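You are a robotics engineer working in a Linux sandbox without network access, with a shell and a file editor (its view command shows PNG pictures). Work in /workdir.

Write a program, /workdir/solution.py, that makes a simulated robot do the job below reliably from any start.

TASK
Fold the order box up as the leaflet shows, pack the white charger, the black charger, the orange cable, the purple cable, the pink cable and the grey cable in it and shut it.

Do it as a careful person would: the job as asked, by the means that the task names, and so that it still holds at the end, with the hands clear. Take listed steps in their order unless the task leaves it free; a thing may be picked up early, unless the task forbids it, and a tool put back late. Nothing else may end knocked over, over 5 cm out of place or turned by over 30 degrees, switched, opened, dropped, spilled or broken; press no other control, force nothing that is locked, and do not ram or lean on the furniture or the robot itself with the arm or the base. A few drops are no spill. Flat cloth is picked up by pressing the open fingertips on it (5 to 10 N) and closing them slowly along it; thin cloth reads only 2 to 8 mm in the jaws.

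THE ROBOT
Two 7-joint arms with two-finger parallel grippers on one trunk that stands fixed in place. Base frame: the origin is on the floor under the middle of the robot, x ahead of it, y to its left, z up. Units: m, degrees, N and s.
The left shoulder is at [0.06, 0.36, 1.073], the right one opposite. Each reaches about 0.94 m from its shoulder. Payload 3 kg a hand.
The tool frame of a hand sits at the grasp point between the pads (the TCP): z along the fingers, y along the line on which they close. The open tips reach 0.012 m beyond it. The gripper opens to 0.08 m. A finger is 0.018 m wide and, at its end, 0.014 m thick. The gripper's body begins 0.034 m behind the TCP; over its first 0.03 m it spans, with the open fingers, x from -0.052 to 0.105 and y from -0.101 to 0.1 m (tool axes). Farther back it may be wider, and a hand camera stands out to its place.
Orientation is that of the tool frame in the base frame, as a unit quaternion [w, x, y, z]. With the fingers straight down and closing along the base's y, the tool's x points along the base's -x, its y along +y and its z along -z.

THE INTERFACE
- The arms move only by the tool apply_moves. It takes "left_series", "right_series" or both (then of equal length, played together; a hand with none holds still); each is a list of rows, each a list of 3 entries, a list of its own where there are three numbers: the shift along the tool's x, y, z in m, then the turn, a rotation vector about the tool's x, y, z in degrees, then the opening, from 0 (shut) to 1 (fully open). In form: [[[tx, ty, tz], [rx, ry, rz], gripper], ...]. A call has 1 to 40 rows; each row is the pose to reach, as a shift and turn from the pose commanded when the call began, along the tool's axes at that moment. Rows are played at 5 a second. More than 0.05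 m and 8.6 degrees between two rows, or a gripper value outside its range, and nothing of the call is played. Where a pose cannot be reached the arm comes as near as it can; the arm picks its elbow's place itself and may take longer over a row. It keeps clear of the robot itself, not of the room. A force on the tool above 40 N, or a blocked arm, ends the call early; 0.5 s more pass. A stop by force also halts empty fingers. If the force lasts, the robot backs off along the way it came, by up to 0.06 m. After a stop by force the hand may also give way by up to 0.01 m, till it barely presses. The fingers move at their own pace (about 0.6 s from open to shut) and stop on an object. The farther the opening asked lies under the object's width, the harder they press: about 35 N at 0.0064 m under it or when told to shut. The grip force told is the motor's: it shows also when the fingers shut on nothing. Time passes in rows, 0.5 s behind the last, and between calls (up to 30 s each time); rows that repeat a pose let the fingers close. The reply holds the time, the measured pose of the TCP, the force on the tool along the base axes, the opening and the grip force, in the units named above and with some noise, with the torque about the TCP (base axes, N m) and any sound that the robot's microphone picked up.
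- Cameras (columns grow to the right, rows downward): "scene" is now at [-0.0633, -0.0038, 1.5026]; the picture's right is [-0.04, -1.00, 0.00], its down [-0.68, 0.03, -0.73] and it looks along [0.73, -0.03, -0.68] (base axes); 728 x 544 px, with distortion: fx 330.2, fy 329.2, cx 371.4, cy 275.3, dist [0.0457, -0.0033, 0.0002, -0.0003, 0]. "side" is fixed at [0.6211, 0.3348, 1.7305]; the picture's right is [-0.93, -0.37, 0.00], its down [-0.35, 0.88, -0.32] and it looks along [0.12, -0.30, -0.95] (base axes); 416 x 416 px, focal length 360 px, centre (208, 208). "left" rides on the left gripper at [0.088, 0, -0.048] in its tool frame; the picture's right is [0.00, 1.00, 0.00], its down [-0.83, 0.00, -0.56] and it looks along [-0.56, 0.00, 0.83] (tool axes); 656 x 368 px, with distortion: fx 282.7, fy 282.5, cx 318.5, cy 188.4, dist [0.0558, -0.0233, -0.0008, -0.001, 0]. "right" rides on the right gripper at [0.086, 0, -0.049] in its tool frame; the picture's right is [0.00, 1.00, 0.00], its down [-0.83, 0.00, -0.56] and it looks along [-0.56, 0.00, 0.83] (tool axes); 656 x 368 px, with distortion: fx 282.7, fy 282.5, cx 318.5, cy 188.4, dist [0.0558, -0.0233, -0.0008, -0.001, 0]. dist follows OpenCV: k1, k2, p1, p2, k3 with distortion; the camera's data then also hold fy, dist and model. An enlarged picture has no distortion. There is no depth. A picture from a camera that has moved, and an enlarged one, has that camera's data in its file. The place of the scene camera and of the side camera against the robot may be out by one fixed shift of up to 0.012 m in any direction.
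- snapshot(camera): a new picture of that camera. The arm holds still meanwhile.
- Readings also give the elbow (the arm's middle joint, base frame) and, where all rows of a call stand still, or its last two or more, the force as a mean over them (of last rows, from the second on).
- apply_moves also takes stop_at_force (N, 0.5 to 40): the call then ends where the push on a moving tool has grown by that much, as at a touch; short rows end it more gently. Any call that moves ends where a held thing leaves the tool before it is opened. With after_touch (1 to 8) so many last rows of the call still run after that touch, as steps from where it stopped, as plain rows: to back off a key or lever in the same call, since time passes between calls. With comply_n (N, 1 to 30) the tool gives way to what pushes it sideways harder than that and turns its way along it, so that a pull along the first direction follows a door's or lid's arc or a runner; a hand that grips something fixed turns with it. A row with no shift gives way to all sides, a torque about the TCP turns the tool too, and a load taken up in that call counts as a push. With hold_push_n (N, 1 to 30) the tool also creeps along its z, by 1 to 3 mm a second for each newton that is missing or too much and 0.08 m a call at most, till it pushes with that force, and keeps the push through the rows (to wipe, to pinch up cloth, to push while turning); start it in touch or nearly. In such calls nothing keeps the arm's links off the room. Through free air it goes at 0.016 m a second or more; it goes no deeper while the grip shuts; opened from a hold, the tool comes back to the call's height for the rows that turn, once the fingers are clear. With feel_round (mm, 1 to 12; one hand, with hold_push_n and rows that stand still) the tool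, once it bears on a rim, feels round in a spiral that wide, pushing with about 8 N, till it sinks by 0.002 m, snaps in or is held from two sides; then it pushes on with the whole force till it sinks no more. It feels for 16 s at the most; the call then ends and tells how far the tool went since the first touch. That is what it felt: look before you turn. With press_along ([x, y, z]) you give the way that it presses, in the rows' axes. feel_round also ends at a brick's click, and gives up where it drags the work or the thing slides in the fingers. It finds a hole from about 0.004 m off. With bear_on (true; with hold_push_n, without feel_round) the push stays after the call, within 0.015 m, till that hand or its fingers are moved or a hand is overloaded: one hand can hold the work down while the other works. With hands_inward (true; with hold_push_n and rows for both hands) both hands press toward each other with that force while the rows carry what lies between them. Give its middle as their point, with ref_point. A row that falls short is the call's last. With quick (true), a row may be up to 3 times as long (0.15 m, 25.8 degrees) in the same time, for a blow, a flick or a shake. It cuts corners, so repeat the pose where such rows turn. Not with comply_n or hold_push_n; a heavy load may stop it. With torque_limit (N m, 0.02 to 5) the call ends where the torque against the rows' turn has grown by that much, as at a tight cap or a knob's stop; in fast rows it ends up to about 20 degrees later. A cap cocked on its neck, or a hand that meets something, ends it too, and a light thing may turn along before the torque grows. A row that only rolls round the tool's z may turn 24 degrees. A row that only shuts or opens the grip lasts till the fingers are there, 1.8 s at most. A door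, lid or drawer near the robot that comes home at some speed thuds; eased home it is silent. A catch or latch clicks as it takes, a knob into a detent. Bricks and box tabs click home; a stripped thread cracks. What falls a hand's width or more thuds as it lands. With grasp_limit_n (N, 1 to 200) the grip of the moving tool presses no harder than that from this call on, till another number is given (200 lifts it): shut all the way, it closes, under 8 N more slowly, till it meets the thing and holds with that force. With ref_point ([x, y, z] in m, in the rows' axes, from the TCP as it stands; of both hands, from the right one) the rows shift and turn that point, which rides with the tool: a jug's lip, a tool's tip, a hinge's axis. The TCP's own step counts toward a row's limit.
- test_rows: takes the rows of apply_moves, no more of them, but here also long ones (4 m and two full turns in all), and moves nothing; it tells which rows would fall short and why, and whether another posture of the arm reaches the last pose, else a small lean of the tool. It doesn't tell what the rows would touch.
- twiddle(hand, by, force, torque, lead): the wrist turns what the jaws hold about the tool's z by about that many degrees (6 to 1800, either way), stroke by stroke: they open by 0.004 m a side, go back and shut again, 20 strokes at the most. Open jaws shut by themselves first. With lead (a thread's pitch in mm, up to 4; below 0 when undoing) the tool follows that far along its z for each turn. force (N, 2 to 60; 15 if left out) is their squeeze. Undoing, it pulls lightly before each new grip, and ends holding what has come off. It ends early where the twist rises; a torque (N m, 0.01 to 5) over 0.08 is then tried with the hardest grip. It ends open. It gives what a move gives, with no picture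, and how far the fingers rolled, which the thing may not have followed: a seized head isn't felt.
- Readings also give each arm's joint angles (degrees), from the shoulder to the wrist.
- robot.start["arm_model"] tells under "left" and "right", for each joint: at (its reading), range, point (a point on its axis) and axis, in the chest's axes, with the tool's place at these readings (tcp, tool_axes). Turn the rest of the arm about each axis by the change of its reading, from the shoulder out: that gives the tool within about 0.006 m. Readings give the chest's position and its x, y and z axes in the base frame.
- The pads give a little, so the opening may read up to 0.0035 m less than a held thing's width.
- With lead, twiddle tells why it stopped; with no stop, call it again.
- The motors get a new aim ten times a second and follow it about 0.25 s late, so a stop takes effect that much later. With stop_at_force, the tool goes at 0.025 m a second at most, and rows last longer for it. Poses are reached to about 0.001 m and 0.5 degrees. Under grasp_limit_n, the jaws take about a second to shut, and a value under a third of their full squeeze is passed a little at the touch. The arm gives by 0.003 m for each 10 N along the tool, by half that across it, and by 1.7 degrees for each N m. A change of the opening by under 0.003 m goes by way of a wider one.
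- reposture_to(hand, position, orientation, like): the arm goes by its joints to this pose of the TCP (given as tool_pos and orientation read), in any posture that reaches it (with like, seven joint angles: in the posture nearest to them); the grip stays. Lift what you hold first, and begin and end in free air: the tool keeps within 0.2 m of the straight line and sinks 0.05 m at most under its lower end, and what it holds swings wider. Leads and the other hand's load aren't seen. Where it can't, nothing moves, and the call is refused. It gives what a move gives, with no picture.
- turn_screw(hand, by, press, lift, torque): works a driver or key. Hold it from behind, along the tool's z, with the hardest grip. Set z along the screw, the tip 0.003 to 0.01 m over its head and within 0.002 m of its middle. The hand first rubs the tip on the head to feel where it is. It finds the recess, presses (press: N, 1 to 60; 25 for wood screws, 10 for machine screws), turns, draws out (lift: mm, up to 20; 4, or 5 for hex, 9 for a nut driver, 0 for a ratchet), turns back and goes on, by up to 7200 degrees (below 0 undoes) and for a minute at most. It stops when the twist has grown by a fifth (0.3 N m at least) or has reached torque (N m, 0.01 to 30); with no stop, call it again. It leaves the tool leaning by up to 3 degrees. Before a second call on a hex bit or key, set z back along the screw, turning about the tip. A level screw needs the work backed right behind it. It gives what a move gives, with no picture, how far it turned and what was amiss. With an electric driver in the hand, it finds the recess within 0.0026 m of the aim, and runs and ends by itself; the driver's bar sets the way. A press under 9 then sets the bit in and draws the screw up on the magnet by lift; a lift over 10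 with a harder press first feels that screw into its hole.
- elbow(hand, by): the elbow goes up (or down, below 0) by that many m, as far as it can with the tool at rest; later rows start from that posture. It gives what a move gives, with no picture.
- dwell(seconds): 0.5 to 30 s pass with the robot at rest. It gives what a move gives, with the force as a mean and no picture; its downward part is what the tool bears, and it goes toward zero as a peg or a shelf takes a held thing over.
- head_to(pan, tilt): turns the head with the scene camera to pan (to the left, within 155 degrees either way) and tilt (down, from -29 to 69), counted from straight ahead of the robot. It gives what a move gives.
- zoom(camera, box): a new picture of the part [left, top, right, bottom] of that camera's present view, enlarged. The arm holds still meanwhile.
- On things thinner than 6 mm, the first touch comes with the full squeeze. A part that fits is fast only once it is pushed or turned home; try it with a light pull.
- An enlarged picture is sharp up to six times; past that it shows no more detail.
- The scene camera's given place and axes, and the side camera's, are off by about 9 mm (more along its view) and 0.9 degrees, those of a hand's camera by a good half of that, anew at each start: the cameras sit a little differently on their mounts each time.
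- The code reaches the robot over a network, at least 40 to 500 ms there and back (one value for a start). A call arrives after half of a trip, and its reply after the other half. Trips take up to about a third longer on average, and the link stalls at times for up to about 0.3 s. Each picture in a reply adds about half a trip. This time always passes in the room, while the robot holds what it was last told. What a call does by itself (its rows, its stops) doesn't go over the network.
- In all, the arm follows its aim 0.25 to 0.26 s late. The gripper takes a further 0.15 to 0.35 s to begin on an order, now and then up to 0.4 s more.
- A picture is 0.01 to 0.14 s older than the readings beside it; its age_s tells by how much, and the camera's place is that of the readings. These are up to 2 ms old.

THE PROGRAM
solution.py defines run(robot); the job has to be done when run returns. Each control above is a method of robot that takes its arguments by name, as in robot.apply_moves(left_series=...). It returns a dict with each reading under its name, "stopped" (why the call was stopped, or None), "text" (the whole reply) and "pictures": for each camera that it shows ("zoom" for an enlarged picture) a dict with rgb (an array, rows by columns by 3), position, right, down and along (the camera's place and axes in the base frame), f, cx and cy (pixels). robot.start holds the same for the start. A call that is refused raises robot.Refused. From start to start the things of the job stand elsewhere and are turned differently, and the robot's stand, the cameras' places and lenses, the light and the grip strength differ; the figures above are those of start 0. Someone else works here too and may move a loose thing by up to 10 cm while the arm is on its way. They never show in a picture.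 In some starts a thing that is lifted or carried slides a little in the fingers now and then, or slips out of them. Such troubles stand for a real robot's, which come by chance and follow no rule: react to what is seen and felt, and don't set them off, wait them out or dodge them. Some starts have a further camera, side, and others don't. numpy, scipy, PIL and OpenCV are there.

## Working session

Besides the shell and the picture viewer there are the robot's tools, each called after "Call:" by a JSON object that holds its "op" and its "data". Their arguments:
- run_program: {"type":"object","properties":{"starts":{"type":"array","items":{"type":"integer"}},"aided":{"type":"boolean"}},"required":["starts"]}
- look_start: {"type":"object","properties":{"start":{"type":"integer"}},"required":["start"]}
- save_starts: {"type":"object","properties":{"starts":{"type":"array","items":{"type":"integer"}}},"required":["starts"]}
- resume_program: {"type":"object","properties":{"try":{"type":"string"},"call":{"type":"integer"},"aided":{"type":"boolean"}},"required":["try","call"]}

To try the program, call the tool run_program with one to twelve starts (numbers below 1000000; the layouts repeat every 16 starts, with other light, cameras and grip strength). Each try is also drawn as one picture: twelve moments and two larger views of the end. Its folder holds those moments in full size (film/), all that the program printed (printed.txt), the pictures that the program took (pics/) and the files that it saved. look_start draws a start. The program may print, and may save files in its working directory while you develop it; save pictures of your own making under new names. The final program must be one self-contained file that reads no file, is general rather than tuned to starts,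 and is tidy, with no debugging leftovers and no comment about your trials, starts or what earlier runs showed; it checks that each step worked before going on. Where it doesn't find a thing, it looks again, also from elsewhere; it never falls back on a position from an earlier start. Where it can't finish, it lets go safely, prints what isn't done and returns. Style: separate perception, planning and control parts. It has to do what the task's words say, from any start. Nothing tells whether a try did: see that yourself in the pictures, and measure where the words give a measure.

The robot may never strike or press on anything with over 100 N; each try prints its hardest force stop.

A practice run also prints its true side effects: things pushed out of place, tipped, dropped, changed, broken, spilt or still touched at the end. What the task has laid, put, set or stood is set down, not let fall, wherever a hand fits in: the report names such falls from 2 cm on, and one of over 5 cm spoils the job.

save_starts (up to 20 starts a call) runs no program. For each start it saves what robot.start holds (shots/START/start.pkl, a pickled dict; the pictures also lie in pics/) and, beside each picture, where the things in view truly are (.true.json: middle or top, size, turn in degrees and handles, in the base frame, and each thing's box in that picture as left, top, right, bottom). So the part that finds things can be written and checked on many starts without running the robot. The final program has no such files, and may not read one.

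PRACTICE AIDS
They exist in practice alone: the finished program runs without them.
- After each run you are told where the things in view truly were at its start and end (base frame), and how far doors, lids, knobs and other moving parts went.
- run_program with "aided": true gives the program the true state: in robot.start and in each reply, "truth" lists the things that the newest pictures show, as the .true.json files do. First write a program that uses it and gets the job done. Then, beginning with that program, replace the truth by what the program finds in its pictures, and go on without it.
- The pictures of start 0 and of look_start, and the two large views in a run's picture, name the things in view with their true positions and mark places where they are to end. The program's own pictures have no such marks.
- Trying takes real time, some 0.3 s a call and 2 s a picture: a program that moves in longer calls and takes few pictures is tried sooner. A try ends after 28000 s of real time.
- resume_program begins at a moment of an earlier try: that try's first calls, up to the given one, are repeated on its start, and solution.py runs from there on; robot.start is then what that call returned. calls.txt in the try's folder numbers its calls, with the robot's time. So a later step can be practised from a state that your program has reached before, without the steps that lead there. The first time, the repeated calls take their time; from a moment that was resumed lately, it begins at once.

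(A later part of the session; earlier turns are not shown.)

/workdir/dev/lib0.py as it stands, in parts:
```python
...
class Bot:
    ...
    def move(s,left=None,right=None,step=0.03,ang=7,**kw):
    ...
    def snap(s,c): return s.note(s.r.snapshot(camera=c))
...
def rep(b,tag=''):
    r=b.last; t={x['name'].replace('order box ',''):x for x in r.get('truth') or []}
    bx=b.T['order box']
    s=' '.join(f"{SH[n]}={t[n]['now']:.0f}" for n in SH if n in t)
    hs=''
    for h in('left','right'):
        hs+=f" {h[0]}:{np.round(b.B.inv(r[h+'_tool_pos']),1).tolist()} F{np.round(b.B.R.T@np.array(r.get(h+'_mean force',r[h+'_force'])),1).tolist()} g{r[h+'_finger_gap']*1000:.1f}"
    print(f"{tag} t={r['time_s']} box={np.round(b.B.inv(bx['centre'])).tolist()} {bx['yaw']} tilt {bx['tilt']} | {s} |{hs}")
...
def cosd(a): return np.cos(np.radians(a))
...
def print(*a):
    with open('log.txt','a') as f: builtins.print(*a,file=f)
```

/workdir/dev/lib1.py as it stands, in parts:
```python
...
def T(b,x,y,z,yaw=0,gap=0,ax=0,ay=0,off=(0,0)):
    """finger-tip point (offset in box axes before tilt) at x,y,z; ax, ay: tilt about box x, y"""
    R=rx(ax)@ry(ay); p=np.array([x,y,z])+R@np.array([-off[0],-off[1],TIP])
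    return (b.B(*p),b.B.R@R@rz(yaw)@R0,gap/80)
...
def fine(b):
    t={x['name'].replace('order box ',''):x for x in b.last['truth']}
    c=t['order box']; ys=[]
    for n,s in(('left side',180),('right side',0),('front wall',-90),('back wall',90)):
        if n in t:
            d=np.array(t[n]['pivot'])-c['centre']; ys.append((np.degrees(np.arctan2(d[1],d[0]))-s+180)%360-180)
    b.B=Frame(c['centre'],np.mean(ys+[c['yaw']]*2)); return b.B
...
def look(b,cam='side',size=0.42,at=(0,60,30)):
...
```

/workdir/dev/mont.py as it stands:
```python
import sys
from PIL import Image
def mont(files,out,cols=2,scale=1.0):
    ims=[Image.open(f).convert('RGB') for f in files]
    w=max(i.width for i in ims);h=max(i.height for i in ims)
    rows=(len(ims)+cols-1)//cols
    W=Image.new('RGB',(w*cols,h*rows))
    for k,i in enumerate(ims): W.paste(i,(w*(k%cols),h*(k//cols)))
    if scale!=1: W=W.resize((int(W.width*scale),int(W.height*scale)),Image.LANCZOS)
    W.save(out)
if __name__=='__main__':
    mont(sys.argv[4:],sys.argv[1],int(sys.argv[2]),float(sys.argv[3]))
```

Call:
{"op": "resume_program", "data": {"try": "024_start2", "call": 138, "aided": true}}

```text
start 2: the program ran to its end; ended at 310 s after 13 calls; force stops 0; side effects: order box front is still touched; order box inner is still touched; order box roll is still touched; picture: runs/026_start2/film.png
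truly, at the start (base frame, m): order box middle [0.726, 0.013, 0.741], turned 8.0 degrees; white charger middle [0.91, -0.201, 0.752], turned -64.0 degrees; order box inside top [0.725, 0.014, 0.743], turned 8.0 degrees; black charger middle [0.62, -0.296, 0.752], turned -2.0 degrees; orange cable middle [0.661, -0.453, 0.749], turned -118.0 degrees; purple cable middle [0.867, -0.306, 0.749], turned -79.0 degrees; pink cable middle [0.776, -0.293, 0.749], turned 168.0 degrees; grey cable middle [0.639, -0.378, 0.749], turned 163.0 degrees; order box left back ear middle [0.595, 0.106, 0.741], turned to 0.0 degrees (shut 90.0, open 0.0); order box left side middle [0.61, -0.004, 0.741], turned to 0.0 degrees (shut 90.0, open 0.0); order box left lid wing middle [0.589, 0.217, 0.741], turned to 0.0 degrees (shut 90.0, open 0.0); order box left front ear middle [0.626, -0.115, 0.741], turned to -0.0 degrees (shut 90.0, open 0.0); order box back wall middle [0.71, 0.123, 0.741], turned to -0.0 degrees (shut 90.0, open 0.0); order box lid middle [0.695, 0.229, 0.741], turned to 0.0 degrees (shut 90.0, open 0.0); order box inner wall middle [0.75, -0.154, 0.741], turned to -0.0 degrees (shut 90.0, open 0.0); order box front wall middle [0.742, -0.098, 0.741], turned to -0.0 degrees (shut 90.0, open 0.0)
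truly, at the end (base frame, m): order box middle [0.634, 0.043, 0.742], turned 17.0 degrees; white charger middle [0.91, -0.201, 0.752], turned -64.0 degrees; order box inside top [0.634, 0.045, 0.743], turned 17.0 degrees; black charger middle [0.62, -0.296, 0.752], turned -2.0 degrees; orange cable middle [0.661, -0.453, 0.749], turned -118.0 degrees; purple cable middle [0.867, -0.306, 0.749], turned -79.0 degrees; pink cable middle [0.776, -0.293, 0.749], turned 168.0 degrees; grey cable middle [0.639, -0.378, 0.749], turned 163.0 degrees; order box inner wall middle [0.656, -0.027, 0.771], turned to 90.6 degrees (shut 90.0, open 0.0); order box front wall middle [0.66, -0.04, 0.767], turned to 88.5 degrees (shut 90.0, open 0.0); order box back wall middle [0.601, 0.15, 0.742], turned to -0.1 degrees (shut 90.0, open 0.0); order box wall top middle [0.659, -0.038, 0.793], turned to 71.3 degrees (shut 90.0, open 0.0); order box right back ear middle [0.672, 0.14, 0.768], turned to 92.5 degrees (shut 90.0, open 0.0); order box left front ear middle [0.599, -0.055, 0.768], turned to 89.5 degrees (shut 90.0, open 0.0); order box left back ear middle [0.548, 0.103, 0.768], turned to 91.8 degrees (shut 90.0, open 0.0); order box right side middle [0.723, 0.07, 0.767], turned to 87.9 degrees (shut 90.0, open 0.0)
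truly, parts that move: order box left back ear turns from 90 (shut) to 0 (open) degrees: 0 at the start, 0 to 92.1 on the way, 91.8 at the end; order box left side turns from 90 (shut) to 0 (open) degrees: 0 at the start, 0 to 89 on the way, 88.6 at the end; order box left lid wing turns from 90 (shut) to 0 (open) degrees: 0 at the start, 0 to 0 on the way, 0 at the end; order box left front ear turns from 90 (shut) to 0 (open) degrees: -0 at the start, -0 to 89.5 on the way, 89.5 at the end; order box back wall turns from 90 (shut) to 0 (open) degrees: -0 at the start, -0.1 to -0 on the way, -0.1 at the end; order box lid turns from 90 (shut) to 0 (open) degrees: 0 at the start, 0 to 0 on the way, 0 at the end; order box inner wall turns from 90 (shut) to 0 (open) degrees: -0 at the start, -0 to 98.5 on the way, 90.6 at the end; order box front wall turns from 90 (shut) to 0 (open) degrees: -0 at the start, -0 to 89.1 on the way, 88.5 at the end
```

```bash
cd /workdir; dev/lg
```

```text
s t=290.9 box=[0,0,1] 17 | LS=88 RS=88 LBE=92 RBE=93 FW=88 WT=77 IW=72 | l:[0.4,74.8,17.1] F[0,-0.1,0.2] g0 r:[1.3,-79.8,39.3] F[-0.2,0.8,2] g31.8
open t=292.6 box=[-2,-3,1] 17 | LS=89 RS=89 LBE=92 RBE=93 FW=89 WT=83 IW=76 | l:[0.4,75.2,17] F[-0.5,1.8,0.1] g0 r:[-1.4,-80.1,33.9] F[0.4,-2.1,4.3] g22.4
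low t=294.6 box=[-2,-3,1] 17 | LS=89 RS=89 LBE=92 RBE=93 FW=88 WT=84 IW=77 | l:[0.4,75.5,17] F[0.2,3.4,-0.2] g0 r:[-1.8,-79.6,24.8] F[0.3,-3.1,3.7] g24.1
low t=296.5 box=[-1,-3,1] 17 | LS=89 RS=89 LBE=92 RBE=93 FW=89 WT=86 IW=75 | l:[0.8,76.3,16.9] F[0.6,4.3,-0.4] g0 r:[-0.7,-78.9,19.1] F[-1.2,-4.9,8.7] g26.7
p-68 t=298.1 box=[-1,-3,2] 17 | LS=89 RS=89 LBE=92 RBE=93 FW=89 WT=87 IW=76 | l:[0.6,75.9,16.9] F[0.3,4.5,-0.4] g0 r:[-0.6,-80,19.1] F[-1.5,-3.2,8.9] g23.7
12.8
p-72 t=299.7 box=[-1,-5,2] 17 | LS=89 RS=89 LBE=92 RBE=93 FW=89 WT=84 IW=81 | l:[0.3,74.7,17] F[-0,1.7,-0.2] g0 r:[-0.8,-81.7,19.3] F[-0.6,-0.6,6.4] g22.1
23.5
p-76 t=301.2 box=[-1,-5,2] 17 | LS=89 RS=89 LBE=92 RBE=93 FW=89 WT=82 IW=84 | l:[0.3,74.7,17.1] F[-0.3,0,-0.1] g0 r:[-0.7,-82.8,19.5] F[-0.8,0,6.6] g21.2
21.4
p-80 t=302.8 box=[-1,-6,2] 17 | LS=89 RS=89 LBE=92 RBE=93 FW=89 WT=79 IW=89 | l:[0.3,74.7,17.1] F[-0.2,-0.1,-0.2] g0 r:[-0.6,-84.8,19.9] F[-0.4,0.8,8.1] g19.8
21.7
p-84 t=304.9 box=[-1,-8,1] 17 | LS=89 RS=89 LBE=92 RBE=93 FW=89 WT=76 IW=94 | l:[0.3,74.7,17] F[-0.1,-0.2,-0] g0 r:[-0.6,-87.2,20.4] F[-0.4,0.6,7.7] g17.7
27
pinch t=306.4 box=[-1,-7,2] 17 | LS=89 RS=89 LBE=92 RBE=93 FW=89 WT=73 IW=98 | l:[0.3,74.7,17] F[-0,-0.2,0] g0 r:[-0.5,-87.5,20.6] F[0.1,-0.3,8] g16.5
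23.1
open t=309.8 box=[-1,-11,2] 17 | RS=88 LFE=90 LBE=92 RBE=92 FW=88 WT=71 IW=91 | l:[0.4,74.7,17] F[-0.1,-0.2,0.1] g0 r:[-0.5,-87.6,20.9] F[-0.3,-0,0.7] g25.2
151 309.9 s snapshot
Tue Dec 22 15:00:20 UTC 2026
```

```bash
cd /workdir; 
cat > dev/e10.py <<'E'
def run(robot):
    b=Bot(robot); b.snap('right'); fine(b); rep(b,'s')
    def Q(yL,yT,z,t,x=0):
        gap=(yL-yT)/cosd(t)
        return T(b,x,yL,z,gap=gap,ax=t,off=(0,gap/2))
    b.move(right=[Q(-67,-89,27,0),Q(-65,-89,16,0)]+W*4,step=0.004); rep(b,'open')
    for k in range(4):
        b.move(right=[T(b,0,-80,15,gap=0)]+W*5,step=0.004); rep(b,f'p{k}'); print(b.last['right_grip_force'])
        g=b.last['right_finger_gap']*1000
        if g<12: break
        b.move(right=[T(b,0,-80,15,gap=g+4)]+W*3,step=0.004); rep(b,f'o{k}')
    b.snap('right')
    b.move(right=[(None,None,0.3)]+W*4); rep(b,'open')
    b.snap('right')
E
cat dev/lib0.py dev/lib1.py dev/e10.py > solution.py
```

```text
(no output)
```

Call:
{"op": "resume_program", "data": {"try": "024_start2", "call": 138, "aided": true}}

```text
start 2: the program ran to its end; ended at 302 s after 6 calls; force stops 0; side effects: order box front is still touched; order box inner is still touched; picture: runs/027_start2/film.png
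truly, at the start (base frame, m): order box middle [0.726, 0.013, 0.741], turned 8.0 degrees; white charger middle [0.91, -0.201, 0.752], turned -64.0 degrees; order box inside top [0.725, 0.014, 0.743], turned 8.0 degrees; black charger middle [0.62, -0.296, 0.752], turned -2.0 degrees; orange cable middle [0.661, -0.453, 0.749], turned -118.0 degrees; purple cable middle [0.867, -0.306, 0.749], turned -79.0 degrees; pink cable middle [0.776, -0.293, 0.749], turned 168.0 degrees; grey cable middle [0.639, -0.378, 0.749], turned 163.0 degrees; order box left back ear middle [0.595, 0.106, 0.741], turned to 0.0 degrees (shut 90.0, open 0.0); order box left side middle [0.61, -0.004, 0.741], turned to 0.0 degrees (shut 90.0, open 0.0); order box left lid wing middle [0.589, 0.217, 0.741], turned to 0.0 degrees (shut 90.0, open 0.0); order box left front ear middle [0.626, -0.115, 0.741], turned to -0.0 degrees (shut 90.0, open 0.0); order box back wall middle [0.71, 0.123, 0.741], turned to -0.0 degrees (shut 90.0, open 0.0); order box lid middle [0.695, 0.229, 0.741], turned to 0.0 degrees (shut 90.0, open 0.0); order box inner wall middle [0.75, -0.154, 0.741], turned to -0.0 degrees (shut 90.0, open 0.0); order box front wall middle [0.742, -0.098, 0.741], turned to -0.0 degrees (shut 90.0, open 0.0)
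truly, at the end (base frame, m): order box middle [0.632, 0.049, 0.741], turned 17.0 degrees; white charger middle [0.91, -0.201, 0.752], turned -64.0 degrees; order box inside top [0.631, 0.051, 0.743], turned 17.0 degrees; black charger middle [0.62, -0.296, 0.752], turned -2.0 degrees; orange cable middle [0.661, -0.453, 0.749], turned -118.0 degrees; purple cable middle [0.867, -0.306, 0.749], turned -79.0 degrees; pink cable middle [0.776, -0.293, 0.749], turned 168.0 degrees; grey cable middle [0.639, -0.378, 0.749], turned 163.0 degrees; order box inner wall middle [0.653, -0.021, 0.771], turned to 93.4 degrees (shut 90.0, open 0.0); order box front wall middle [0.657, -0.034, 0.767], turned to 88.5 degrees (shut 90.0, open 0.0); order box wall top middle [0.657, -0.031, 0.793], turned to 68.9 degrees (shut 90.0, open 0.0); order box back wall middle [0.599, 0.156, 0.741], turned to 0.0 degrees (shut 90.0, open 0.0); order box right back ear middle [0.669, 0.147, 0.767], turned to 92.3 degrees (shut 90.0, open 0.0); order box left front ear middle [0.596, -0.049, 0.767], turned to 89.5 degrees (shut 90.0, open 0.0); order box left back ear middle [0.546, 0.109, 0.767], turned to 91.6 degrees (shut 90.0, open 0.0); order box left side middle [0.544, 0.022, 0.767], turned to 88.3 degrees (shut 90.0, open 0.0)
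truly, parts that move: order box left back ear turns from 90 (shut) to 0 (open) degrees: 0 at the start, 0 to 92.1 on the way, 91.6 at the end; order box left side turns from 90 (shut) to 0 (open) degrees: 0 at the start, 0 to 88.7 on the way, 88.3 at the end; order box left lid wing turns from 90 (shut) to 0 (open) degrees: 0 at the start, 0 to 0 on the way, 0 at the end; order box left front ear turns from 90 (shut) to 0 (open) degrees: -0 at the start, -0 to 89.9 on the way, 89.5 at the end; order box back wall turns from 90 (shut) to 0 (open) degrees: -0 at the start, -0 to -0 on the way, 0 at the end; order box lid turns from 90 (shut) to 0 (open) degrees: 0 at the start, 0 to 0 on the way, 0 at the end; order box inner wall turns from 90 (shut) to 0 (open) degrees: -0 at the start, -0 to 108 on the way, 93.4 at the end; order box front wall turns from 90 (shut) to 0 (open) degrees: -0 at the start, -0 to 90.4 on the way, 88.5 at the end
```

```bash
cd /workdir; dev/lg
```

```text
s t=290.9 box=[0,0,1] 17 | LS=88 RS=88 LBE=92 RBE=93 FW=88 WT=77 IW=72 | l:[0.4,74.8,17.1] F[0,-0.1,0.2] g0 r:[1.3,-79.8,39.3] F[-0.2,0.8,2] g31.8
open t=293.2 box=[-1,-3,1] 17 | LS=89 RS=89 LBE=92 RBE=93 FW=88 WT=84 IW=78 | l:[0.5,76,16.9] F[-0.2,3.6,0.1] g0 r:[-1.8,-79.5,22.5] F[0.6,-2.9,3.6] g24.3
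p0 t=294.9 box=[-1,3,1] 17 | LS=88 RS=88 LBE=92 RBE=92 FW=90 WT=72 IW=108 | l:[0.2,74.9,16.9] F[-0,1,-0.2] g0 r:[-1.9,-81,22.1] F[0.1,-1.1,4.6] g8.9
27.2
open t=301.8 box=[-1,-5,1] 17 | LS=88 LFE=90 LBE=92 RBE=92 FW=88 WT=69 IW=93 | l:[0.3,74.7,17] F[0.1,0.1,0.2] g0 r:[-2,-81,22.2] F[-0,0.1,0.3] g24.7
144 301.9 s snapshot
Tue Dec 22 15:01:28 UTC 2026
```

```bash
cd /workdir; 
cat > dev/e10.py <<'E'
def run(robot):
    b=Bot(robot); b.snap('right'); fine(b); rep(b,'s')
    def Q(yL,yT,z,t,x=0):
        gap=(yL-yT)/cosd(t)
        return T(b,x,yL,z,gap=gap,ax=t,off=(0,gap/2))
    b.move(right=[Q(-67,-89,27,0),Q(-65,-89,18,0)]+W*4,step=0.004); rep(b,'open')
    b.move(right=[T(b,0,-82,18,gap=0)]+W*5,step=0.004); rep(b,f'p'); print(b.last['right_grip_force'])
    for z in (14,10,6):
        b.move(right=[T(b,0,-82,z,gap=0)]+W*3,step=0.004); rep(b,f'z{z}')
    b.snap('right')
    b.move(right=[(None,None,0.14)]+W*4); rep(b,'open')
    b.move(right=[(None,None,0.3)]+W*4); rep(b,'open')
    b.snap('right')
E
cat dev/lib0.py dev/lib1.py dev/e10.py > solution.py
```

```text
(no output)
```

Call:
{"op": "resume_program", "data": {"try": "024_start2", "call": 138, "aided": true}}

```text
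start 2: the program ran to its end; ended at 304 s after 10 calls; force stops 0; side effects: order box front is still touched; order box inner is still touched; picture: runs/028_start2/film.png
truly, at the start (base frame, m): order box middle [0.726, 0.013, 0.741], turned 8.0 degrees; white charger middle [0.91, -0.201, 0.752], turned -64.0 degrees; order box inside top [0.725, 0.014, 0.743], turned 8.0 degrees; black charger middle [0.62, -0.296, 0.752], turned -2.0 degrees; orange cable middle [0.661, -0.453, 0.749], turned -118.0 degrees; purple cable middle [0.867, -0.306, 0.749], turned -79.0 degrees; pink cable middle [0.776, -0.293, 0.749], turned 168.0 degrees; grey cable middle [0.639, -0.378, 0.749], turned 163.0 degrees; order box left back ear middle [0.595, 0.106, 0.741], turned to 0.0 degrees (shut 90.0, open 0.0); order box left side middle [0.61, -0.004, 0.741], turned to 0.0 degrees (shut 90.0, open 0.0); order box left lid wing middle [0.589, 0.217, 0.741], turned to 0.0 degrees (shut 90.0, open 0.0); order box left front ear middle [0.626, -0.115, 0.741], turned to -0.0 degrees (shut 90.0, open 0.0); order box back wall middle [0.71, 0.123, 0.741], turned to -0.0 degrees (shut 90.0, open 0.0); order box lid middle [0.695, 0.229, 0.741], turned to 0.0 degrees (shut 90.0, open 0.0); order box inner wall middle [0.75, -0.154, 0.741], turned to -0.0 degrees (shut 90.0, open 0.0); order box front wall middle [0.742, -0.098, 0.741], turned to -0.0 degrees (shut 90.0, open 0.0)
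truly, at the end (base frame, m): order box middle [0.633, 0.049, 0.741], turned 17.0 degrees; white charger middle [0.91, -0.201, 0.752], turned -64.0 degrees; order box inside top [0.632, 0.051, 0.743], turned 17.0 degrees; black charger middle [0.62, -0.296, 0.752], turned -2.0 degrees; orange cable middle [0.661, -0.453, 0.749], turned -118.0 degrees; purple cable middle [0.867, -0.306, 0.749], turned -79.0 degrees; pink cable middle [0.776, -0.293, 0.749], turned 168.0 degrees; grey cable middle [0.639, -0.378, 0.749], turned 163.0 degrees; order box inner wall middle [0.655, -0.021, 0.771], turned to 94.7 degrees (shut 90.0, open 0.0); order box front wall middle [0.659, -0.034, 0.767], turned to 88.5 degrees (shut 90.0, open 0.0); order box wall top middle [0.658, -0.032, 0.793], turned to 67.6 degrees (shut 90.0, open 0.0); order box back wall middle [0.6, 0.156, 0.741], turned to 0.0 degrees (shut 90.0, open 0.0); order box right back ear middle [0.67, 0.147, 0.767], turned to 92.2 degrees (shut 90.0, open 0.0); order box left back ear middle [0.547, 0.109, 0.767], turned to 91.6 degrees (shut 90.0, open 0.0); order box left side middle [0.545, 0.022, 0.767], turned to 88.2 degrees (shut 90.0, open 0.0); order box right side middle [0.721, 0.076, 0.767], turned to 88.2 degrees (shut 90.0, open 0.0)
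truly, parts that move: order box left back ear turns from 90 (shut) to 0 (open) degrees: 0 at the start, 0 to 92.1 on the way, 91.6 at the end; order box left side turns from 90 (shut) to 0 (open) degrees: 0 at the start, 0 to 88.5 on the way, 88.2 at the end; order box left lid wing turns from 90 (shut) to 0 (open) degrees: 0 at the start, 0 to 0 on the way, 0 at the end; order box left front ear turns from 90 (shut) to 0 (open) degrees: -0 at the start, -0 to -0 on the way, -0 at the end; order box back wall turns from 90 (shut) to 0 (open) degrees: -0 at the start, -0 to -0 on the way, 0 at the end; order box lid turns from 90 (shut) to 0 (open) degrees: 0 at the start, 0 to 0 on the way, 0 at the end; order box inner wall turns from 90 (shut) to 0 (open) degrees: -0 at the start, -0 to 109.2 on the way, 94.7 at the end; order box front wall turns from 90 (shut) to 0 (open) degrees: -0 at the start, -0 to 90.4 on the way, 88.5 at the end
```

```bash
cd /workdir; dev/lg
```

```text
s t=290.9 box=[0,0,1] 17 | LS=88 RS=88 LBE=92 RBE=93 FW=88 WT=77 IW=72 | l:[0.4,74.8,17.1] F[0,-0.1,0.2] g0 r:[1.3,-79.8,39.3] F[-0.2,0.8,2] g31.8
open t=293.7 box=[-1,-3,1] 17 | LS=88 RS=88 LBE=92 RBE=92 FW=88 WT=78 IW=83 | l:[0.4,76.1,16.8] F[-0.4,3.4,0.1] g0 r:[-2,-79.3,24] F[0.4,-3.3,3.3] g24.8
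p t=295.6 box=[-2,2,2] 17 | LS=88 RS=88 LBE=92 RBE=92 FW=90 WT=71 IW=109 | l:[0.2,74.6,17.1] F[0.1,0.1,0.1] g0 r:[-2.1,-81.6,24.2] F[0.2,-0.3,2.6] g8.9
27.2
z14 t=297.2 box=[-2,2,1] 17 | LS=88 RS=88 LBE=92 RBE=92 FW=90 WT=71 IW=109 | l:[0.1,74.7,17.2] F[-0,-0,0] g0 r:[-1.9,-81.8,24.1] F[-2.5,-0.1,10.3] g8.9
z10 t=298.8 box=[-2,2,1] 17 | LS=88 RS=88 LBE=92 RBE=92 FW=90 WT=72 IW=108 | l:[-0,74.7,17.3] F[0,0,0.3] g0 r:[-1.8,-81.7,24] F[-6.7,-1.3,18.4] g8.9
z6 t=300.4 box=[-1,1,1] 17 | LS=88 RS=88 LBE=92 RBE=92 FW=90 WT=73 IW=108 | l:[-0.2,74.8,17.5] F[0.2,-0.1,-0.1] g0 r:[-1.5,-81.6,23.8] F[-9.5,0.2,24.1] g8.9
open t=302.5 box=[-1,1,1] 17 | LS=88 RS=88 LBE=92 RBE=92 FW=90 WT=70 IW=108 | l:[0.3,74.7,17.1] F[-0.1,0.1,0.1] g0 r:[-1,-81.8,23.4] F[0,0,0.3] g11.8
open t=304.3 box=[-1,-5,1] 17 | LS=88 RS=88 LBE=92 RBE=92 FW=88 WT=68 IW=95 | l:[0.3,74.7,17] F[0.2,-0.1,0.1] g0 r:[-1,-81.8,23.8] F[-0,0.5,0.6] g24
148 304.4 s snapshot
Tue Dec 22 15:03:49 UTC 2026
```

```bash
cd /workdir; 
cat > dev/e10.py <<'E'
def run(robot):
    b=Bot(robot); b.snap('right'); fine(b); rep(b,'s')
    def Q(yL,yT,z,t,x=0):
        gap=(yL-yT)/cosd(t)
        return T(b,x,yL,z,gap=gap,ax=t,off=(0,gap/2))
    b.move(left=[T(b,0,75,25,yaw=-90)])
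    b.move(left=[T(b,0,45,25,yaw=-90,gap=0)])
    b.move(right=[Q(-67,-89,27,0),Q(-65,-89,18,0)]+W*4,step=0.004); rep(b,'open')
    look(b,'left',0.22,(0,-80,20))
    b.move(right=[T(b,0,-82,18,gap=0)]+W*5,step=0.004); rep(b,f'p'); print(b.last['right_grip_force'])
    look(b,'left',0.22,(0,-80,20))
    b.move(right=[(None,None,0.14)]+W*4); rep(b,'open')
    for z in (14,10,6,2,-2):
        b.move(right=[T(b,0,-82,z,gap=11.2)]+W*3,step=0.004); rep(b,f'z{z}')
    look(b,'left',0.22,(0,-80,20))
    b.move(right=[(None,None,0)]+W*4); rep(b,'shut')
    b.move(right=[T(b,0,-82,18,gap=11.2)]+W*3,step=0.004); rep(b,f'up')
    b.move(right=[(None,None,0.3)]+W*4); rep(b,'open')
    look(b,'left',0.22,(0,-80,20))
E
cat dev/lib0.py dev/lib1.py dev/e10.py > solution.py
```

```text
(no output)
```

Call:
{"op": "resume_program", "data": {"try": "024_start2", "call": 138, "aided": true}}

```text
start 2: the program ran to its end; ended at 315 s after 19 calls; force stops 1, the hardest at 42 N; side effects: none; picture: runs/029_start2/film.png
truly, at the start (base frame, m): order box middle [0.726, 0.013, 0.741], turned 8.0 degrees; white charger middle [0.91, -0.201, 0.752], turned -64.0 degrees; order box inside top [0.725, 0.014, 0.743], turned 8.0 degrees; black charger middle [0.62, -0.296, 0.752], turned -2.0 degrees; orange cable middle [0.661, -0.453, 0.749], turned -118.0 degrees; purple cable middle [0.867, -0.306, 0.749], turned -79.0 degrees; pink cable middle [0.776, -0.293, 0.749], turned 168.0 degrees; grey cable middle [0.639, -0.378, 0.749], turned 163.0 degrees; order box left back ear middle [0.595, 0.106, 0.741], turned to 0.0 degrees (shut 90.0, open 0.0); order box left side middle [0.61, -0.004, 0.741], turned to 0.0 degrees (shut 90.0, open 0.0);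 order box left lid wing middle [0.589, 0.217, 0.741], turned to 0.0 degrees (shut 90.0, open 0.0); order box left front ear middle [0.626, -0.115, 0.741], turned to -0.0 degrees (shut 90.0, open 0.0); order box back wall middle [0.71, 0.123, 0.741], turned to -0.0 degrees (shut 90.0, open 0.0); order box lid middle [0.695, 0.229, 0.741], turned to 0.0 degrees (shut 90.0, open 0.0); order box inner wall middle [0.75, -0.154, 0.741], turned to -0.0 degrees (shut 90.0, open 0.0); order box front wall middle [0.742, -0.098, 0.741], turned to -0.0 degrees (shut 90.0, open 0.0)
truly, at the end (base frame, m): order box middle [0.635, 0.048, 0.742], turned 16.0 degrees; white charger middle [0.91, -0.201, 0.752], turned -64.0 degrees; order box inside top [0.634, 0.049, 0.743], turned 16.0 degrees; black charger middle [0.62, -0.296, 0.752], turned -2.0 degrees; orange cable middle [0.661, -0.453, 0.749], turned -118.0 degrees; purple cable middle [0.867, -0.306, 0.749], turned -79.0 degrees; pink cable middle [0.776, -0.293, 0.749], turned 168.0 degrees; grey cable middle [0.639, -0.378, 0.749], turned 163.0 degrees; order box inner wall middle [0.657, -0.029, 0.769], turned to 107.2 degrees (shut 90.0, open 0.0); order box front wall middle [0.659, -0.035, 0.767], turned to 89.8 degrees (shut 90.0, open 0.0); order box wall top middle [0.658, -0.032, 0.793], turned to 71.6 degrees (shut 90.0, open 0.0); order box back wall middle [0.603, 0.155, 0.742], turned to -0.0 degrees (shut 90.0, open 0.0); order box right back ear middle [0.673, 0.145, 0.767], turned to 92.2 degrees (shut 90.0, open 0.0); order box left back ear middle [0.55, 0.109, 0.767], turned to 91.6 degrees (shut 90.0, open 0.0); order box right side middle [0.723, 0.074, 0.767], turned to 88.4 degrees (shut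 90.0, open 0.0); order box left side middle [0.546, 0.022, 0.767], turned to 88.4 degrees (shut 90.0, open 0.0)
truly, parts that move: order box left back ear turns from 90 (shut) to 0 (open) degrees: 0 at the start, 0 to 92.1 on the way, 91.6 at the end; order box left side turns from 90 (shut) to 0 (open) degrees: 0 at the start, 0 to 88.4 on the way, 88.4 at the end; order box left lid wing turns from 90 (shut) to 0 (open) degrees: 0 at the start, 0 to 0 on the way, 0 at the end; order box left front ear turns from 90 (shut) to 0 (open) degrees: -0 at the start, -0 to -0 on the way, -0 at the end; order box back wall turns from 90 (shut) to 0 (open) degrees: -0 at the start, -1.9 to 0.1 on the way, -0 at the end; order box lid turns from 90 (shut) to 0 (open) degrees: 0 at the start, 0 to 0 on the way, 0 at the end; order box inner wall turns from 90 (shut) to 0 (open) degrees: -0 at the start, -0 to 108.4 on the way, 107.2 at the end; order box front wall turns from 90 (shut) to 0 (open) degrees: -0 at the start, -0 to 89.9 on the way, 89.8 at the end
```

```bash
cd /workdir; dev/lg; d=$(ls -d runs/*|tail -1); python dev/mont.py /tmp/m.png 2 0.8 $d/pics/*zoom*.png
```

```text
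s t=290.9 box=[0,0,1] 17 | LS=88 RS=88 LBE=92 RBE=93 FW=88 WT=77 IW=72 | l:[0.4,74.8,17.1] F[0,-0.1,0.2] g0 r:[1.3,-79.8,39.3] F[-0.2,0.8,2] g31.8
open t=295.6 box=[2,-17,1] 17 | LS=88 RS=88 LBE=92 RBE=92 FW=88 WT=79 IW=74 | l:[1.9,56.2,27.9] F[1.4,28.3,-11.2] g0 r:[2.8,-92.2,30.8] F[-1.3,-28.3,13.6] g27.7
p t=298 box=[1,-13,2] 17 | LS=88 RS=88 LBE=92 RBE=92 FW=89 WT=74 IW=98 | l:[1,53.8,28.5] F[1.5,22.8,-10.7] g0 r:[2.7,-94.7,30.3] F[-1.3,-23.2,12.7] g13.4
25.4
open t=299.7 box=[1,-13,1] 17 | LS=88 RS=88 LBE=92 RBE=92 FW=89 WT=73 IW=100 | l:[1.1,53.9,28.4] F[1.3,22.3,-11.1] g0 r:[2.7,-94.7,30.2] F[-1.2,-23,12.3] g13.3
z14 t=301.2 box=[2,-13,1] 17 | LS=88 RS=88 LBE=92 RBE=92 FW=89 WT=72 IW=100 | l:[1,54,28.4] F[1.7,22.2,-12.1] g0 r:[3,-94.6,30.2] F[-4.9,-23.9,20.4] g13.4
z10 t=302.8 box=[2,-12,1] 17 | LS=88 RS=88 LBE=92 RBE=92 FW=89 WT=72 IW=100 | l:[1.1,54.2,28.3] F[1.6,22.8,-12] g0 r:[3.8,-94.2,30] F[-3.8,-23.7,26.2] g13.4
z6 t=304.4 box=[2,-12,1] 17 | LS=88 RS=88 LBE=92 RBE=92 FW=89 WT=72 IW=100 | l:[1.1,54.4,27.9] F[1.8,21.8,-13.6] g0 r:[4.4,-94.3,28.4] F[-6.7,-22.3,30] g13.5
   STOP stopped in row 4 (right hand): the force on the tool passed its limit at 42 N (the readings are from after the stop) (hand on the other arm); the commanded pose is now the measured one
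z2 t=305.6 box=[3,-13,2] 17 | LS=88 RS=88 LBE=92 RBE=92 FW=89 WT=71 IW=103 | l:[1.1,54,27.9] F[2,23.3,-14.6] g0 r:[5.1,-94.9,26.2] F[-5.4,-25.7,34.9] g12.8
z-2 t=308 box=[3,-7,1] 17 | LS=88 RS=88 LBE=92 RBE=92 FW=89 WT=71 IW=103 | l:[2.1,59.6,22.9] F[-0.2,11.8,-6.5] g0 r:[5.8,-89.1,22.2] F[0.8,-16.8,21.4] g13.3
shut t=310.1 box=[4,-4,4] 17 tilt 2 | LS=88 RS=88 LBE=92 RBE=92 FW=90 WT=72 IW=108 BW=-2 | l:[2.2,60.5,22.7] F[-0,12.8,-6.8] g0 r:[5.7,-88.3,21.4] F[-0.6,-16.6,21.3] g9.2
up t=312.4 box=[1,-7,2] 16 | LS=88 RS=88 LBE=92 RBE=92 FW=90 WT=72 IW=107 | l:[2.1,59,27.1] F[-4.1,14.8,3] g0 r:[1.7,-89.9,28.6] F[3.9,-14.9,-2.4] g11.3
open t=314.4 box=[1,-7,2] 16 | LS=88 RS=88 LBE=92 RBE=92 FW=90 WT=72 IW=107 | l:[2,58.7,27.2] F[-4,13.9,2.5] g0 r:[1.5,-90.3,28.6] F[4,-14.3,-2.6] g24.2
157 314.5 s zoom
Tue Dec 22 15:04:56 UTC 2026
```

View /tmp/m.png

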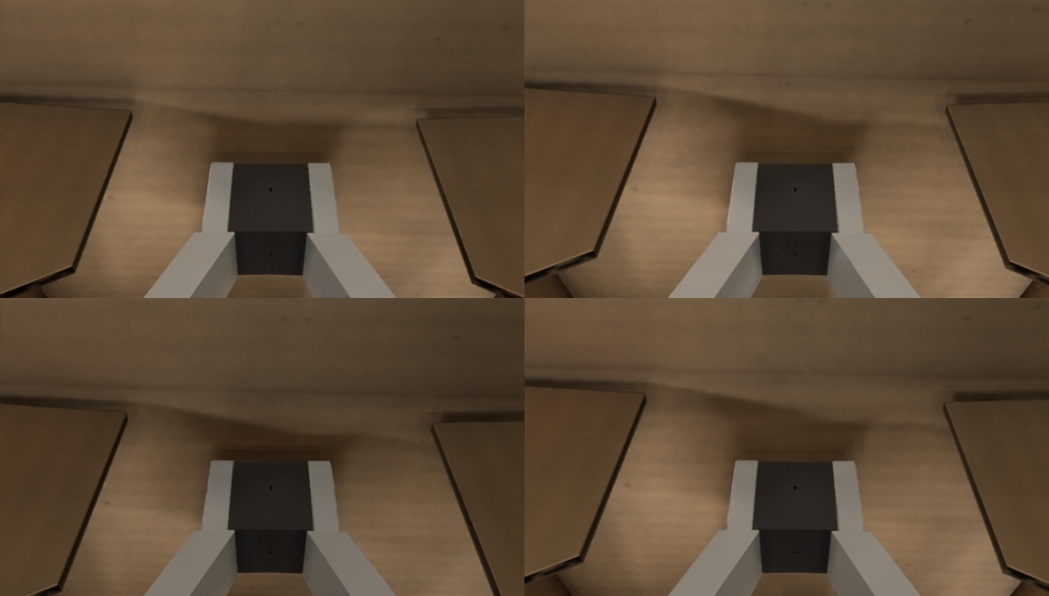

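```bash
cd /workdir; ls runs/029_start2; cat runs/029_start2/printed.txt | head; grep -ril "click\|sound\|thud" runs/*/log.txt runs/*/printed.txt | head
cat > dev/e10.py <<'E'
def run(robot):
    b=Bot(robot); b.snap('right'); fine(b); rep(b,'s')
    def Q(yL,yT,z,t,x=0):
        gap=(yL-yT)/cosd(t)
        return T(b,x,yL,z,gap=gap,ax=t,off=(0,gap/2))
    b.move(left=[T(b,0,75,70,yaw=-90),T(b,0,130,70,yaw=-90,gap=80,ax=-25)])
    b.move(right=[Q(-67,-89,27,0),Q(-65,-89,18,0)]+W*4,step=0.004); rep(b,'open')
    look(b,'left',0.22,(0,-80,20))
    r=b.move(right=[T(b,0,-82,18,gap=0)]+W*5,step=0.004); rep(b,f'p'); print(r['text']); print([k for k in r])
    look(b,'left',0.22,(0,-80,20))
    b.move(right=[(None,None,0.14)]+W*4); rep(b,'open')
    for z in (14,10,6,2,-2):
        b.move(right=[T(b,0,-82,z,gap=11.2)]+W*3,step=0.004); rep(b,f'z{z}')
    look(b,'left',0.22,(0,-80,20))
    b.move(right=[(None,None,0)]+W*4); rep(b,'shut')
    b.move(right=[T(b,0,-82,18,gap=11.2)]+W*3,step=0.004); rep(b,f'up')
    b.move(right=[(None,None,0.3)]+W*4); rep(b,'open')
    look(b,'left',0.22,(0,-80,20))
E
cat dev/lib0.py dev/lib1.py dev/e10.py > solution.py
```

```text
calls.txt
film
film.png
log.txt
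pics
printed.txt
solution.py
```

Call:
{"op": "resume_program", "data": {"try": "024_start2", "call": 138, "aided": true}}

```text
start 2: the program ran to its end; ended at 314 s after 18 calls; force stops 0; side effects: none; picture: runs/030_start2/film.png
truly, at the start (base frame, m): order box middle [0.726, 0.013, 0.741], turned 8.0 degrees; white charger middle [0.91, -0.201, 0.752], turned -64.0 degrees; order box inside top [0.725, 0.014, 0.743], turned 8.0 degrees; black charger middle [0.62, -0.296, 0.752], turned -2.0 degrees; orange cable middle [0.661, -0.453, 0.749], turned -118.0 degrees; purple cable middle [0.867, -0.306, 0.749], turned -79.0 degrees; pink cable middle [0.776, -0.293, 0.749], turned 168.0 degrees; grey cable middle [0.639, -0.378, 0.749], turned 163.0 degrees; order box left back ear middle [0.595, 0.106, 0.741], turned to 0.0 degrees (shut 90.0, open 0.0); order box left side middle [0.61, -0.004, 0.741], turned to 0.0 degrees (shut 90.0, open 0.0); order box left lid wing middle [0.589, 0.217, 0.741], turned to 0.0 degrees (shut 90.0, open 0.0); order box left front ear middle [0.626, -0.115, 0.741], turned to -0.0 degrees (shut 90.0, open 0.0); order box back wall middle [0.71, 0.123, 0.741], turned to -0.0 degrees (shut 90.0, open 0.0); order box lid middle [0.695, 0.229, 0.741], turned to 0.0 degrees (shut 90.0, open 0.0); order box inner wall middle [0.75, -0.154, 0.741], turned to -0.0 degrees (shut 90.0, open 0.0); order box front wall middle [0.742, -0.098, 0.741], turned to -0.0 degrees (shut 90.0, open 0.0)
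truly, at the end (base frame, m): order box middle [0.63, 0.053, 0.741], turned 17.0 degrees; white charger middle [0.91, -0.201, 0.752], turned -64.0 degrees; order box inside top [0.63, 0.055, 0.743], turned 17.0 degrees; black charger middle [0.62, -0.296, 0.752], turned -2.0 degrees; orange cable middle [0.661, -0.453, 0.749], turned -118.0 degrees; purple cable middle [0.867, -0.306, 0.749], turned -79.0 degrees; pink cable middle [0.776, -0.293, 0.749], turned 168.0 degrees; grey cable middle [0.639, -0.378, 0.749], turned 163.0 degrees; order box front wall middle [0.656, -0.03, 0.767], turned to 89.6 degrees (shut 90.0, open 0.0); order box inner wall middle [0.654, -0.023, 0.768], turned to 102.0 degrees (shut 90.0, open 0.0); order box wall top middle [0.655, -0.026, 0.792], turned to 76.9 degrees (shut 90.0, open 0.0); order box right front ear middle [0.715, -0.008, 0.767], turned to 89.6 degrees (shut 90.0, open 0.0); order box left front ear middle [0.595, -0.045, 0.767], turned to 89.6 degrees (shut 90.0, open 0.0); order box back wall middle [0.598, 0.16, 0.741], turned to -0.0 degrees (shut 90.0, open 0.0); order box right back ear middle [0.668, 0.151, 0.767], turned to 92.2 degrees (shut 90.0, open 0.0); order box left back ear middle [0.545, 0.114, 0.767], turned to 91.5 degrees (shut 90.0, open 0.0)
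truly, parts that move: order box left back ear turns from 90 (shut) to 0 (open) degrees: 0 at the start, 0 to 92.1 on the way, 91.5 at the end; order box left side turns from 90 (shut) to 0 (open) degrees: 0 at the start, 0 to 88.3 on the way, 88.3 at the end; order box left lid wing turns from 90 (shut) to 0 (open) degrees: 0 at the start, 0 to 0 on the way, 0 at the end; order box left front ear turns from 90 (shut) to 0 (open) degrees: -0 at the start, -0 to 89.9 on the way, 89.6 at the end; order box back wall turns from 90 (shut) to 0 (open) degrees: -0 at the start, -0 to 0.1 on the way, -0 at the end; order box lid turns from 90 (shut) to 0 (open) degrees: 0 at the start, 0 to 0 on the way, -0 at the end; order box inner wall turns from 90 (shut) to 0 (open) degrees: -0 at the start, -0 to 110 on the way, 102 at the end; order box front wall turns from 90 (shut) to 0 (open) degrees: -0 at the start, -0 to 90.4 on the way, 89.6 at the end
```

```bash
cd /workdir; dev/lg; d=$(ls -d runs/*|tail -1); python dev/mont.py /tmp/m.png 2 0.9 $d/pics/*zoom*.png
```

```text
s t=290.9 box=[0,0,1] 17 | LS=88 RS=88 LBE=92 RBE=93 FW=88 WT=77 IW=72 | l:[0.4,74.8,17.1] F[0,-0.1,0.2] g0 r:[1.3,-79.8,39.3] F[-0.2,0.8,2] g31.8
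open t=295.8 box=[-2,-2,1] 17 | RS=89 LBE=92 RBE=92 FW=88 WT=83 IW=76 | l:[0.1,136.2,81] F[-0.2,-0,0.1] g79.8 r:[-1.3,-77.6,24] F[-0,-0.1,1.4] g27.1
p t=298.1 box=[-2,1,2] 17 | LFE=90 RFE=90 LBE=92 RBE=92 FW=90 WT=70 IW=110 | l:[0.1,136.1,81] F[-0.1,0.1,-0.1] g79.8 r:[-1.2,-82.7,24.6] F[-0.2,-0.1,2.8] g8.9
time_s: 298.1
left_tool_pos: [0.5919,0.1841,0.821]
left_orientation: [0.174,0.58,0.785,-0.129]
left_force: [0.1,-0.2,-0.2]
left_mean force: [-0.17,0.08,-0.12]
left_ft_torque: [0,0.03,0]
left_finger_gap: 0.0798
left_grip_force: 0
left_joint angles: [-53.4,56.9,60.7,127.4,-62.6,25.1,-24.1]
left_elbow: [0.2883,0.5474,1.2117]
right_tool_pos: [0.6553,-0.0254,0.7646]
right_orientation: [0.003,-0.15,0.989,-0.016]
right_force: [1.2,-0.7,0.8]
right_mean force: [-0.17,-0.19,2.76]
right_ft_torque: [0.35,-0.04,0.05]
right_finger_gap: 0.0089
right_grip_force: 26.9
right_joint angles: [12.5,51.1,19.6,91.7,-25.8,42.1,27.8]
right_elbow: [0.3399,-0.2689,1.2111]
right joints allow a turn about the tool's z of: [130,-250]
chest position: [-0.0001,0.0001,1.073]
chest axes: [[1,0,0.0001],[0,1,0],[-0.0001,0,1]]
head pan,tilt: [-15.6,43.4]
stops so far: 2,the hardest at 40 N
['stopped','text','time_s','left_tool_pos','left_orientation','left_force','left_mean force','left_ft_torque','left_finger_gap','left_grip_force','left_joint angles','left_elbow','right_tool_pos','right_orientation','right_force','right_mean force','right_ft_torque','right_finger_gap','right_grip_force','right_joint angles','right_elbow',"right joints allow a turn about the tool's z of",'chest position','chest axes','head pan,tilt','stops so far','truth','pictures']
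open t=299.8 box=[-1,0,2] 17 | LFE=90 RFE=90 LBE=92 RBE=92 FW=90 WT=70 IW=109 | l:[0.2,136.2,81] F[-0,0.1,0.1] g79.8 r:[-1.2,-82.4,23.8] F[-0.2,-0.2,0.8] g11.1
z14 t=301.4 box=[-1,-1,1] 17 | LFE=90 RFE=90 LBE=92 RBE=92 FW=90 WT=70 IW=109 | l:[0.1,136.2,81] F[-0.1,-0.1,-0.1] g79.8 r:[-1.3,-83,21] F[-0.1,0.9,3.3] g11.2
z10 t=303 box=[-1,-1,1] 17 | LFE=90 RFE=90 LBE=92 RBE=92 FW=90 WT=70 IW=108 | l:[-0.1,136.2,81.2] F[0.2,-0.3,0.1] g79.8 r:[-1,-82.9,20.9] F[-3.3,-2,11.2] g11.6
z6 t=304.5 box=[-1,-1,1] 17 | LFE=90 RFE=90 LBE=92 RBE=92 FW=90 WT=70 IW=108 | l:[-0.2,136.2,81.3] F[-0.1,0.1,0] g79.8 r:[-0.8,-82.9,20.8] F[-5.7,-1,17] g11.6
z2 t=306.1 box=[-1,-1,1] 17 | LFE=90 RFE=90 LBE=92 RBE=92 FW=90 WT=70 IW=108 | l:[-0.4,136.3,81.5] F[0.1,0.1,-0.2] g79.8 r:[-0.9,-82.9,20.9] F[-9.7,-2.1,25.3] g11.6
z-2 t=307.7 box=[0,0,1] 17 | LFE=90 RFE=90 LBE=92 RBE=92 FW=90 WT=70 IW=108 | l:[-0.6,136.2,81.5] F[-0.1,0.1,-0.1] g79.8 r:[0.4,-82.7,20.9] F[-9.1,-1.1,31.6] g11.6
shut t=309.6 box=[0,0,1] 17 | LFE=90 RFE=90 LBE=92 RBE=92 FW=90 WT=70 IW=109 | l:[-0.6,136.2,81.5] F[-0,-0.2,0] g79.8 r:[0.7,-82.9,20.9] F[-8.5,-2.1,32.1] g10.8
up t=311.9 box=[-2,-0,1] 17 | LFE=90 RFE=90 LBE=92 RBE=92 FW=90 WT=77 IW=102 | l:[0.1,136,81] F[0.2,-0.1,0.1] g79.8 r:[-1.7,-83,24] F[-0.1,0.2,0.1] g11.6
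open t=313.9 box=[-2,-0,1] 17 | LFE=90 RFE=90 LBE=92 RBE=92 FW=90 WT=77 IW=102 | l:[0.1,136,81] F[0,-0,-0.1] g79.8 r:[-1.7,-83,24] F[-0.1,0.1,0] g23.8
156 314.0 s zoom
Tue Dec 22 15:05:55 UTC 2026
```

View /tmp/m.png

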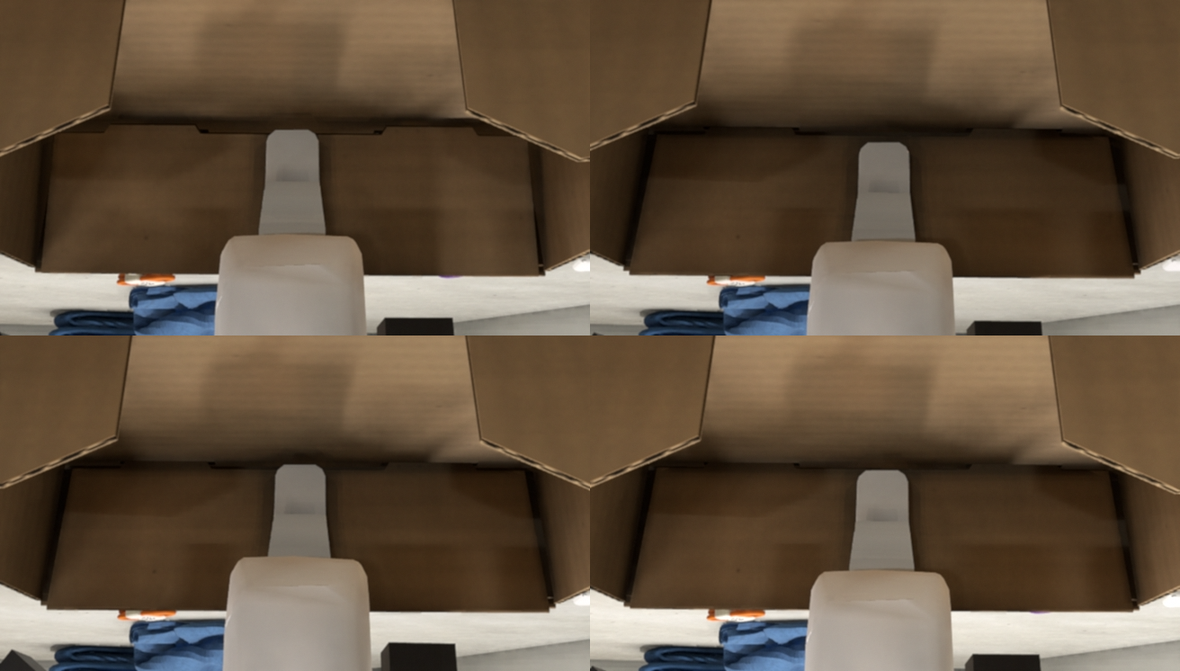

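```bash
cd /workdir; 
cat > dev/e10.py <<'E'
def run(robot):
    b=Bot(robot); b.snap('right'); fine(b); rep(b,'s')
    def Q(yL,yT,z,t,x=0):
        gap=(yL-yT)/cosd(t)
        return T(b,x,yL,z,gap=gap,ax=t,off=(0,gap/2))
    b.move(left=[T(b,0,75,70,yaw=-90),T(b,0,130,70,yaw=-90,gap=80,ax=-25)])
    b.move(right=[Q(-67,-89,27,0),Q(-65,-89,18,0)]+W*4,step=0.004); rep(b,'open')
    r=b.move(right=[T(b,0,-82,18,gap=0)]+W*5,step=0.004); rep(b,f'p')
    b.move(right=[(None,None,0)]+W*4,grasp_limit_n=9); rep(b,'light'); print(b.last['right_grip_force'])
    for z in (14,10,6,2,-2,-5):
        b.move(right=[T(b,0,-82,z,gap=0)]+W*3,step=0.004); rep(b,f'z{z}')
    look(b,'left',0.22,(0,-80,20))
    b.move(right=[(None,None,0.3)]+W*4); rep(b,'open')
    b.move(right=[T(b,0,-82,18,gap=24)]+W*3,step=0.004); rep(b,f'up')
    look(b,'left',0.22,(0,-80,20))
E
cat dev/lib0.py dev/lib1.py dev/e10.py > solution.py
```

```text
(no output)
```

Call:
{"op": "resume_program", "data": {"try": "024_start2", "call": 138, "aided": true}}

```text
start 2: the program ran to its end; ended at 314 s after 16 calls; force stops 0; side effects: none; picture: runs/031_start2/film.png
truly, at the start (base frame, m): order box middle [0.726, 0.013, 0.741], turned 8.0 degrees; white charger middle [0.91, -0.201, 0.752], turned -64.0 degrees; order box inside top [0.725, 0.014, 0.743], turned 8.0 degrees; black charger middle [0.62, -0.296, 0.752], turned -2.0 degrees; orange cable middle [0.661, -0.453, 0.749], turned -118.0 degrees; purple cable middle [0.867, -0.306, 0.749], turned -79.0 degrees; pink cable middle [0.776, -0.293, 0.749], turned 168.0 degrees; grey cable middle [0.639, -0.378, 0.749], turned 163.0 degrees; order box left back ear middle [0.595, 0.106, 0.741], turned to 0.0 degrees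 (shut 90.0, open 0.0); order box left side middle [0.61, -0.004, 0.741], turned to 0.0 degrees (shut 90.0, open 0.0); order box left lid wing middle [0.589, 0.217, 0.741], turned to 0.0 degrees (shut 90.0, open 0.0); order box left front ear middle [0.626, -0.115, 0.741], turned to -0.0 degrees (shut 90.0, open 0.0); order box back wall middle [0.71, 0.123, 0.741], turned to -0.0 degrees (shut 90.0, open 0.0); order box lid middle [0.695, 0.229, 0.741], turned to 0.0 degrees (shut 90.0, open 0.0); order box inner wall middle [0.75, -0.154, 0.741], turned to -0.0 degrees (shut 90.0, open 0.0); order box front wall middle [0.742, -0.098, 0.741], turned to -0.0 degrees (shut 90.0, open 0.0)
truly, at the end (base frame, m): order box middle [0.63, 0.054, 0.742], turned 17.0 degrees; white charger middle [0.91, -0.201, 0.752], turned -64.0 degrees; order box inside top [0.63, 0.055, 0.743], turned 17.0 degrees; black charger middle [0.62, -0.296, 0.752], turned -2.0 degrees; orange cable middle [0.661, -0.453, 0.749], turned -118.0 degrees; purple cable middle [0.867, -0.306, 0.749], turned -79.0 degrees; pink cable middle [0.776, -0.293, 0.749], turned 168.0 degrees; grey cable middle [0.639, -0.378, 0.749], turned 163.0 degrees; order box front wall middle [0.656, -0.029, 0.767], turned to 89.4 degrees (shut 90.0, open 0.0); order box inner wall middle [0.653, -0.022, 0.767], turned to 90.1 degrees (shut 90.0, open 0.0); order box wall top middle [0.655, -0.026, 0.792], turned to 89.1 degrees (shut 90.0, open 0.0); order box right front ear middle [0.714, -0.008, 0.767], turned to 89.6 degrees (shut 90.0, open 0.0); order box left front ear middle [0.595, -0.044, 0.767], turned to 89.6 degrees (shut 90.0, open 0.0); order box back wall middle [0.597, 0.161, 0.742], turned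 to -0.0 degrees (shut 90.0, open 0.0); order box right back ear middle [0.667, 0.151, 0.767], turned to 92.2 degrees (shut 90.0, open 0.0); order box left back ear middle [0.545, 0.114, 0.767], turned to 91.5 degrees (shut 90.0, open 0.0)
truly, parts that move: order box left back ear turns from 90 (shut) to 0 (open) degrees: 0 at the start, 0 to 92.1 on the way, 91.5 at the end; order box left side turns from 90 (shut) to 0 (open) degrees: 0 at the start, 0 to 88.3 on the way, 88.3 at the end; order box left lid wing turns from 90 (shut) to 0 (open) degrees: 0 at the start, 0 to 0 on the way, 0 at the end; order box left front ear turns from 90 (shut) to 0 (open) degrees: -0 at the start, -0 to 89.8 on the way, 89.6 at the end; order box back wall turns from 90 (shut) to 0 (open) degrees: -0 at the start, -0.4 to -0 on the way, -0 at the end; order box lid turns from 90 (shut) to 0 (open) degrees: 0 at the start, 0 to 0 on the way, -0 at the end; order box inner wall turns from 90 (shut) to 0 (open) degrees: -0 at the start, -0 to 110.4 on the way, 90.1 at the end; order box front wall turns from 90 (shut) to 0 (open) degrees: -0 at the start, -0 to 90.5 on the way, 89.4 at the end
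```

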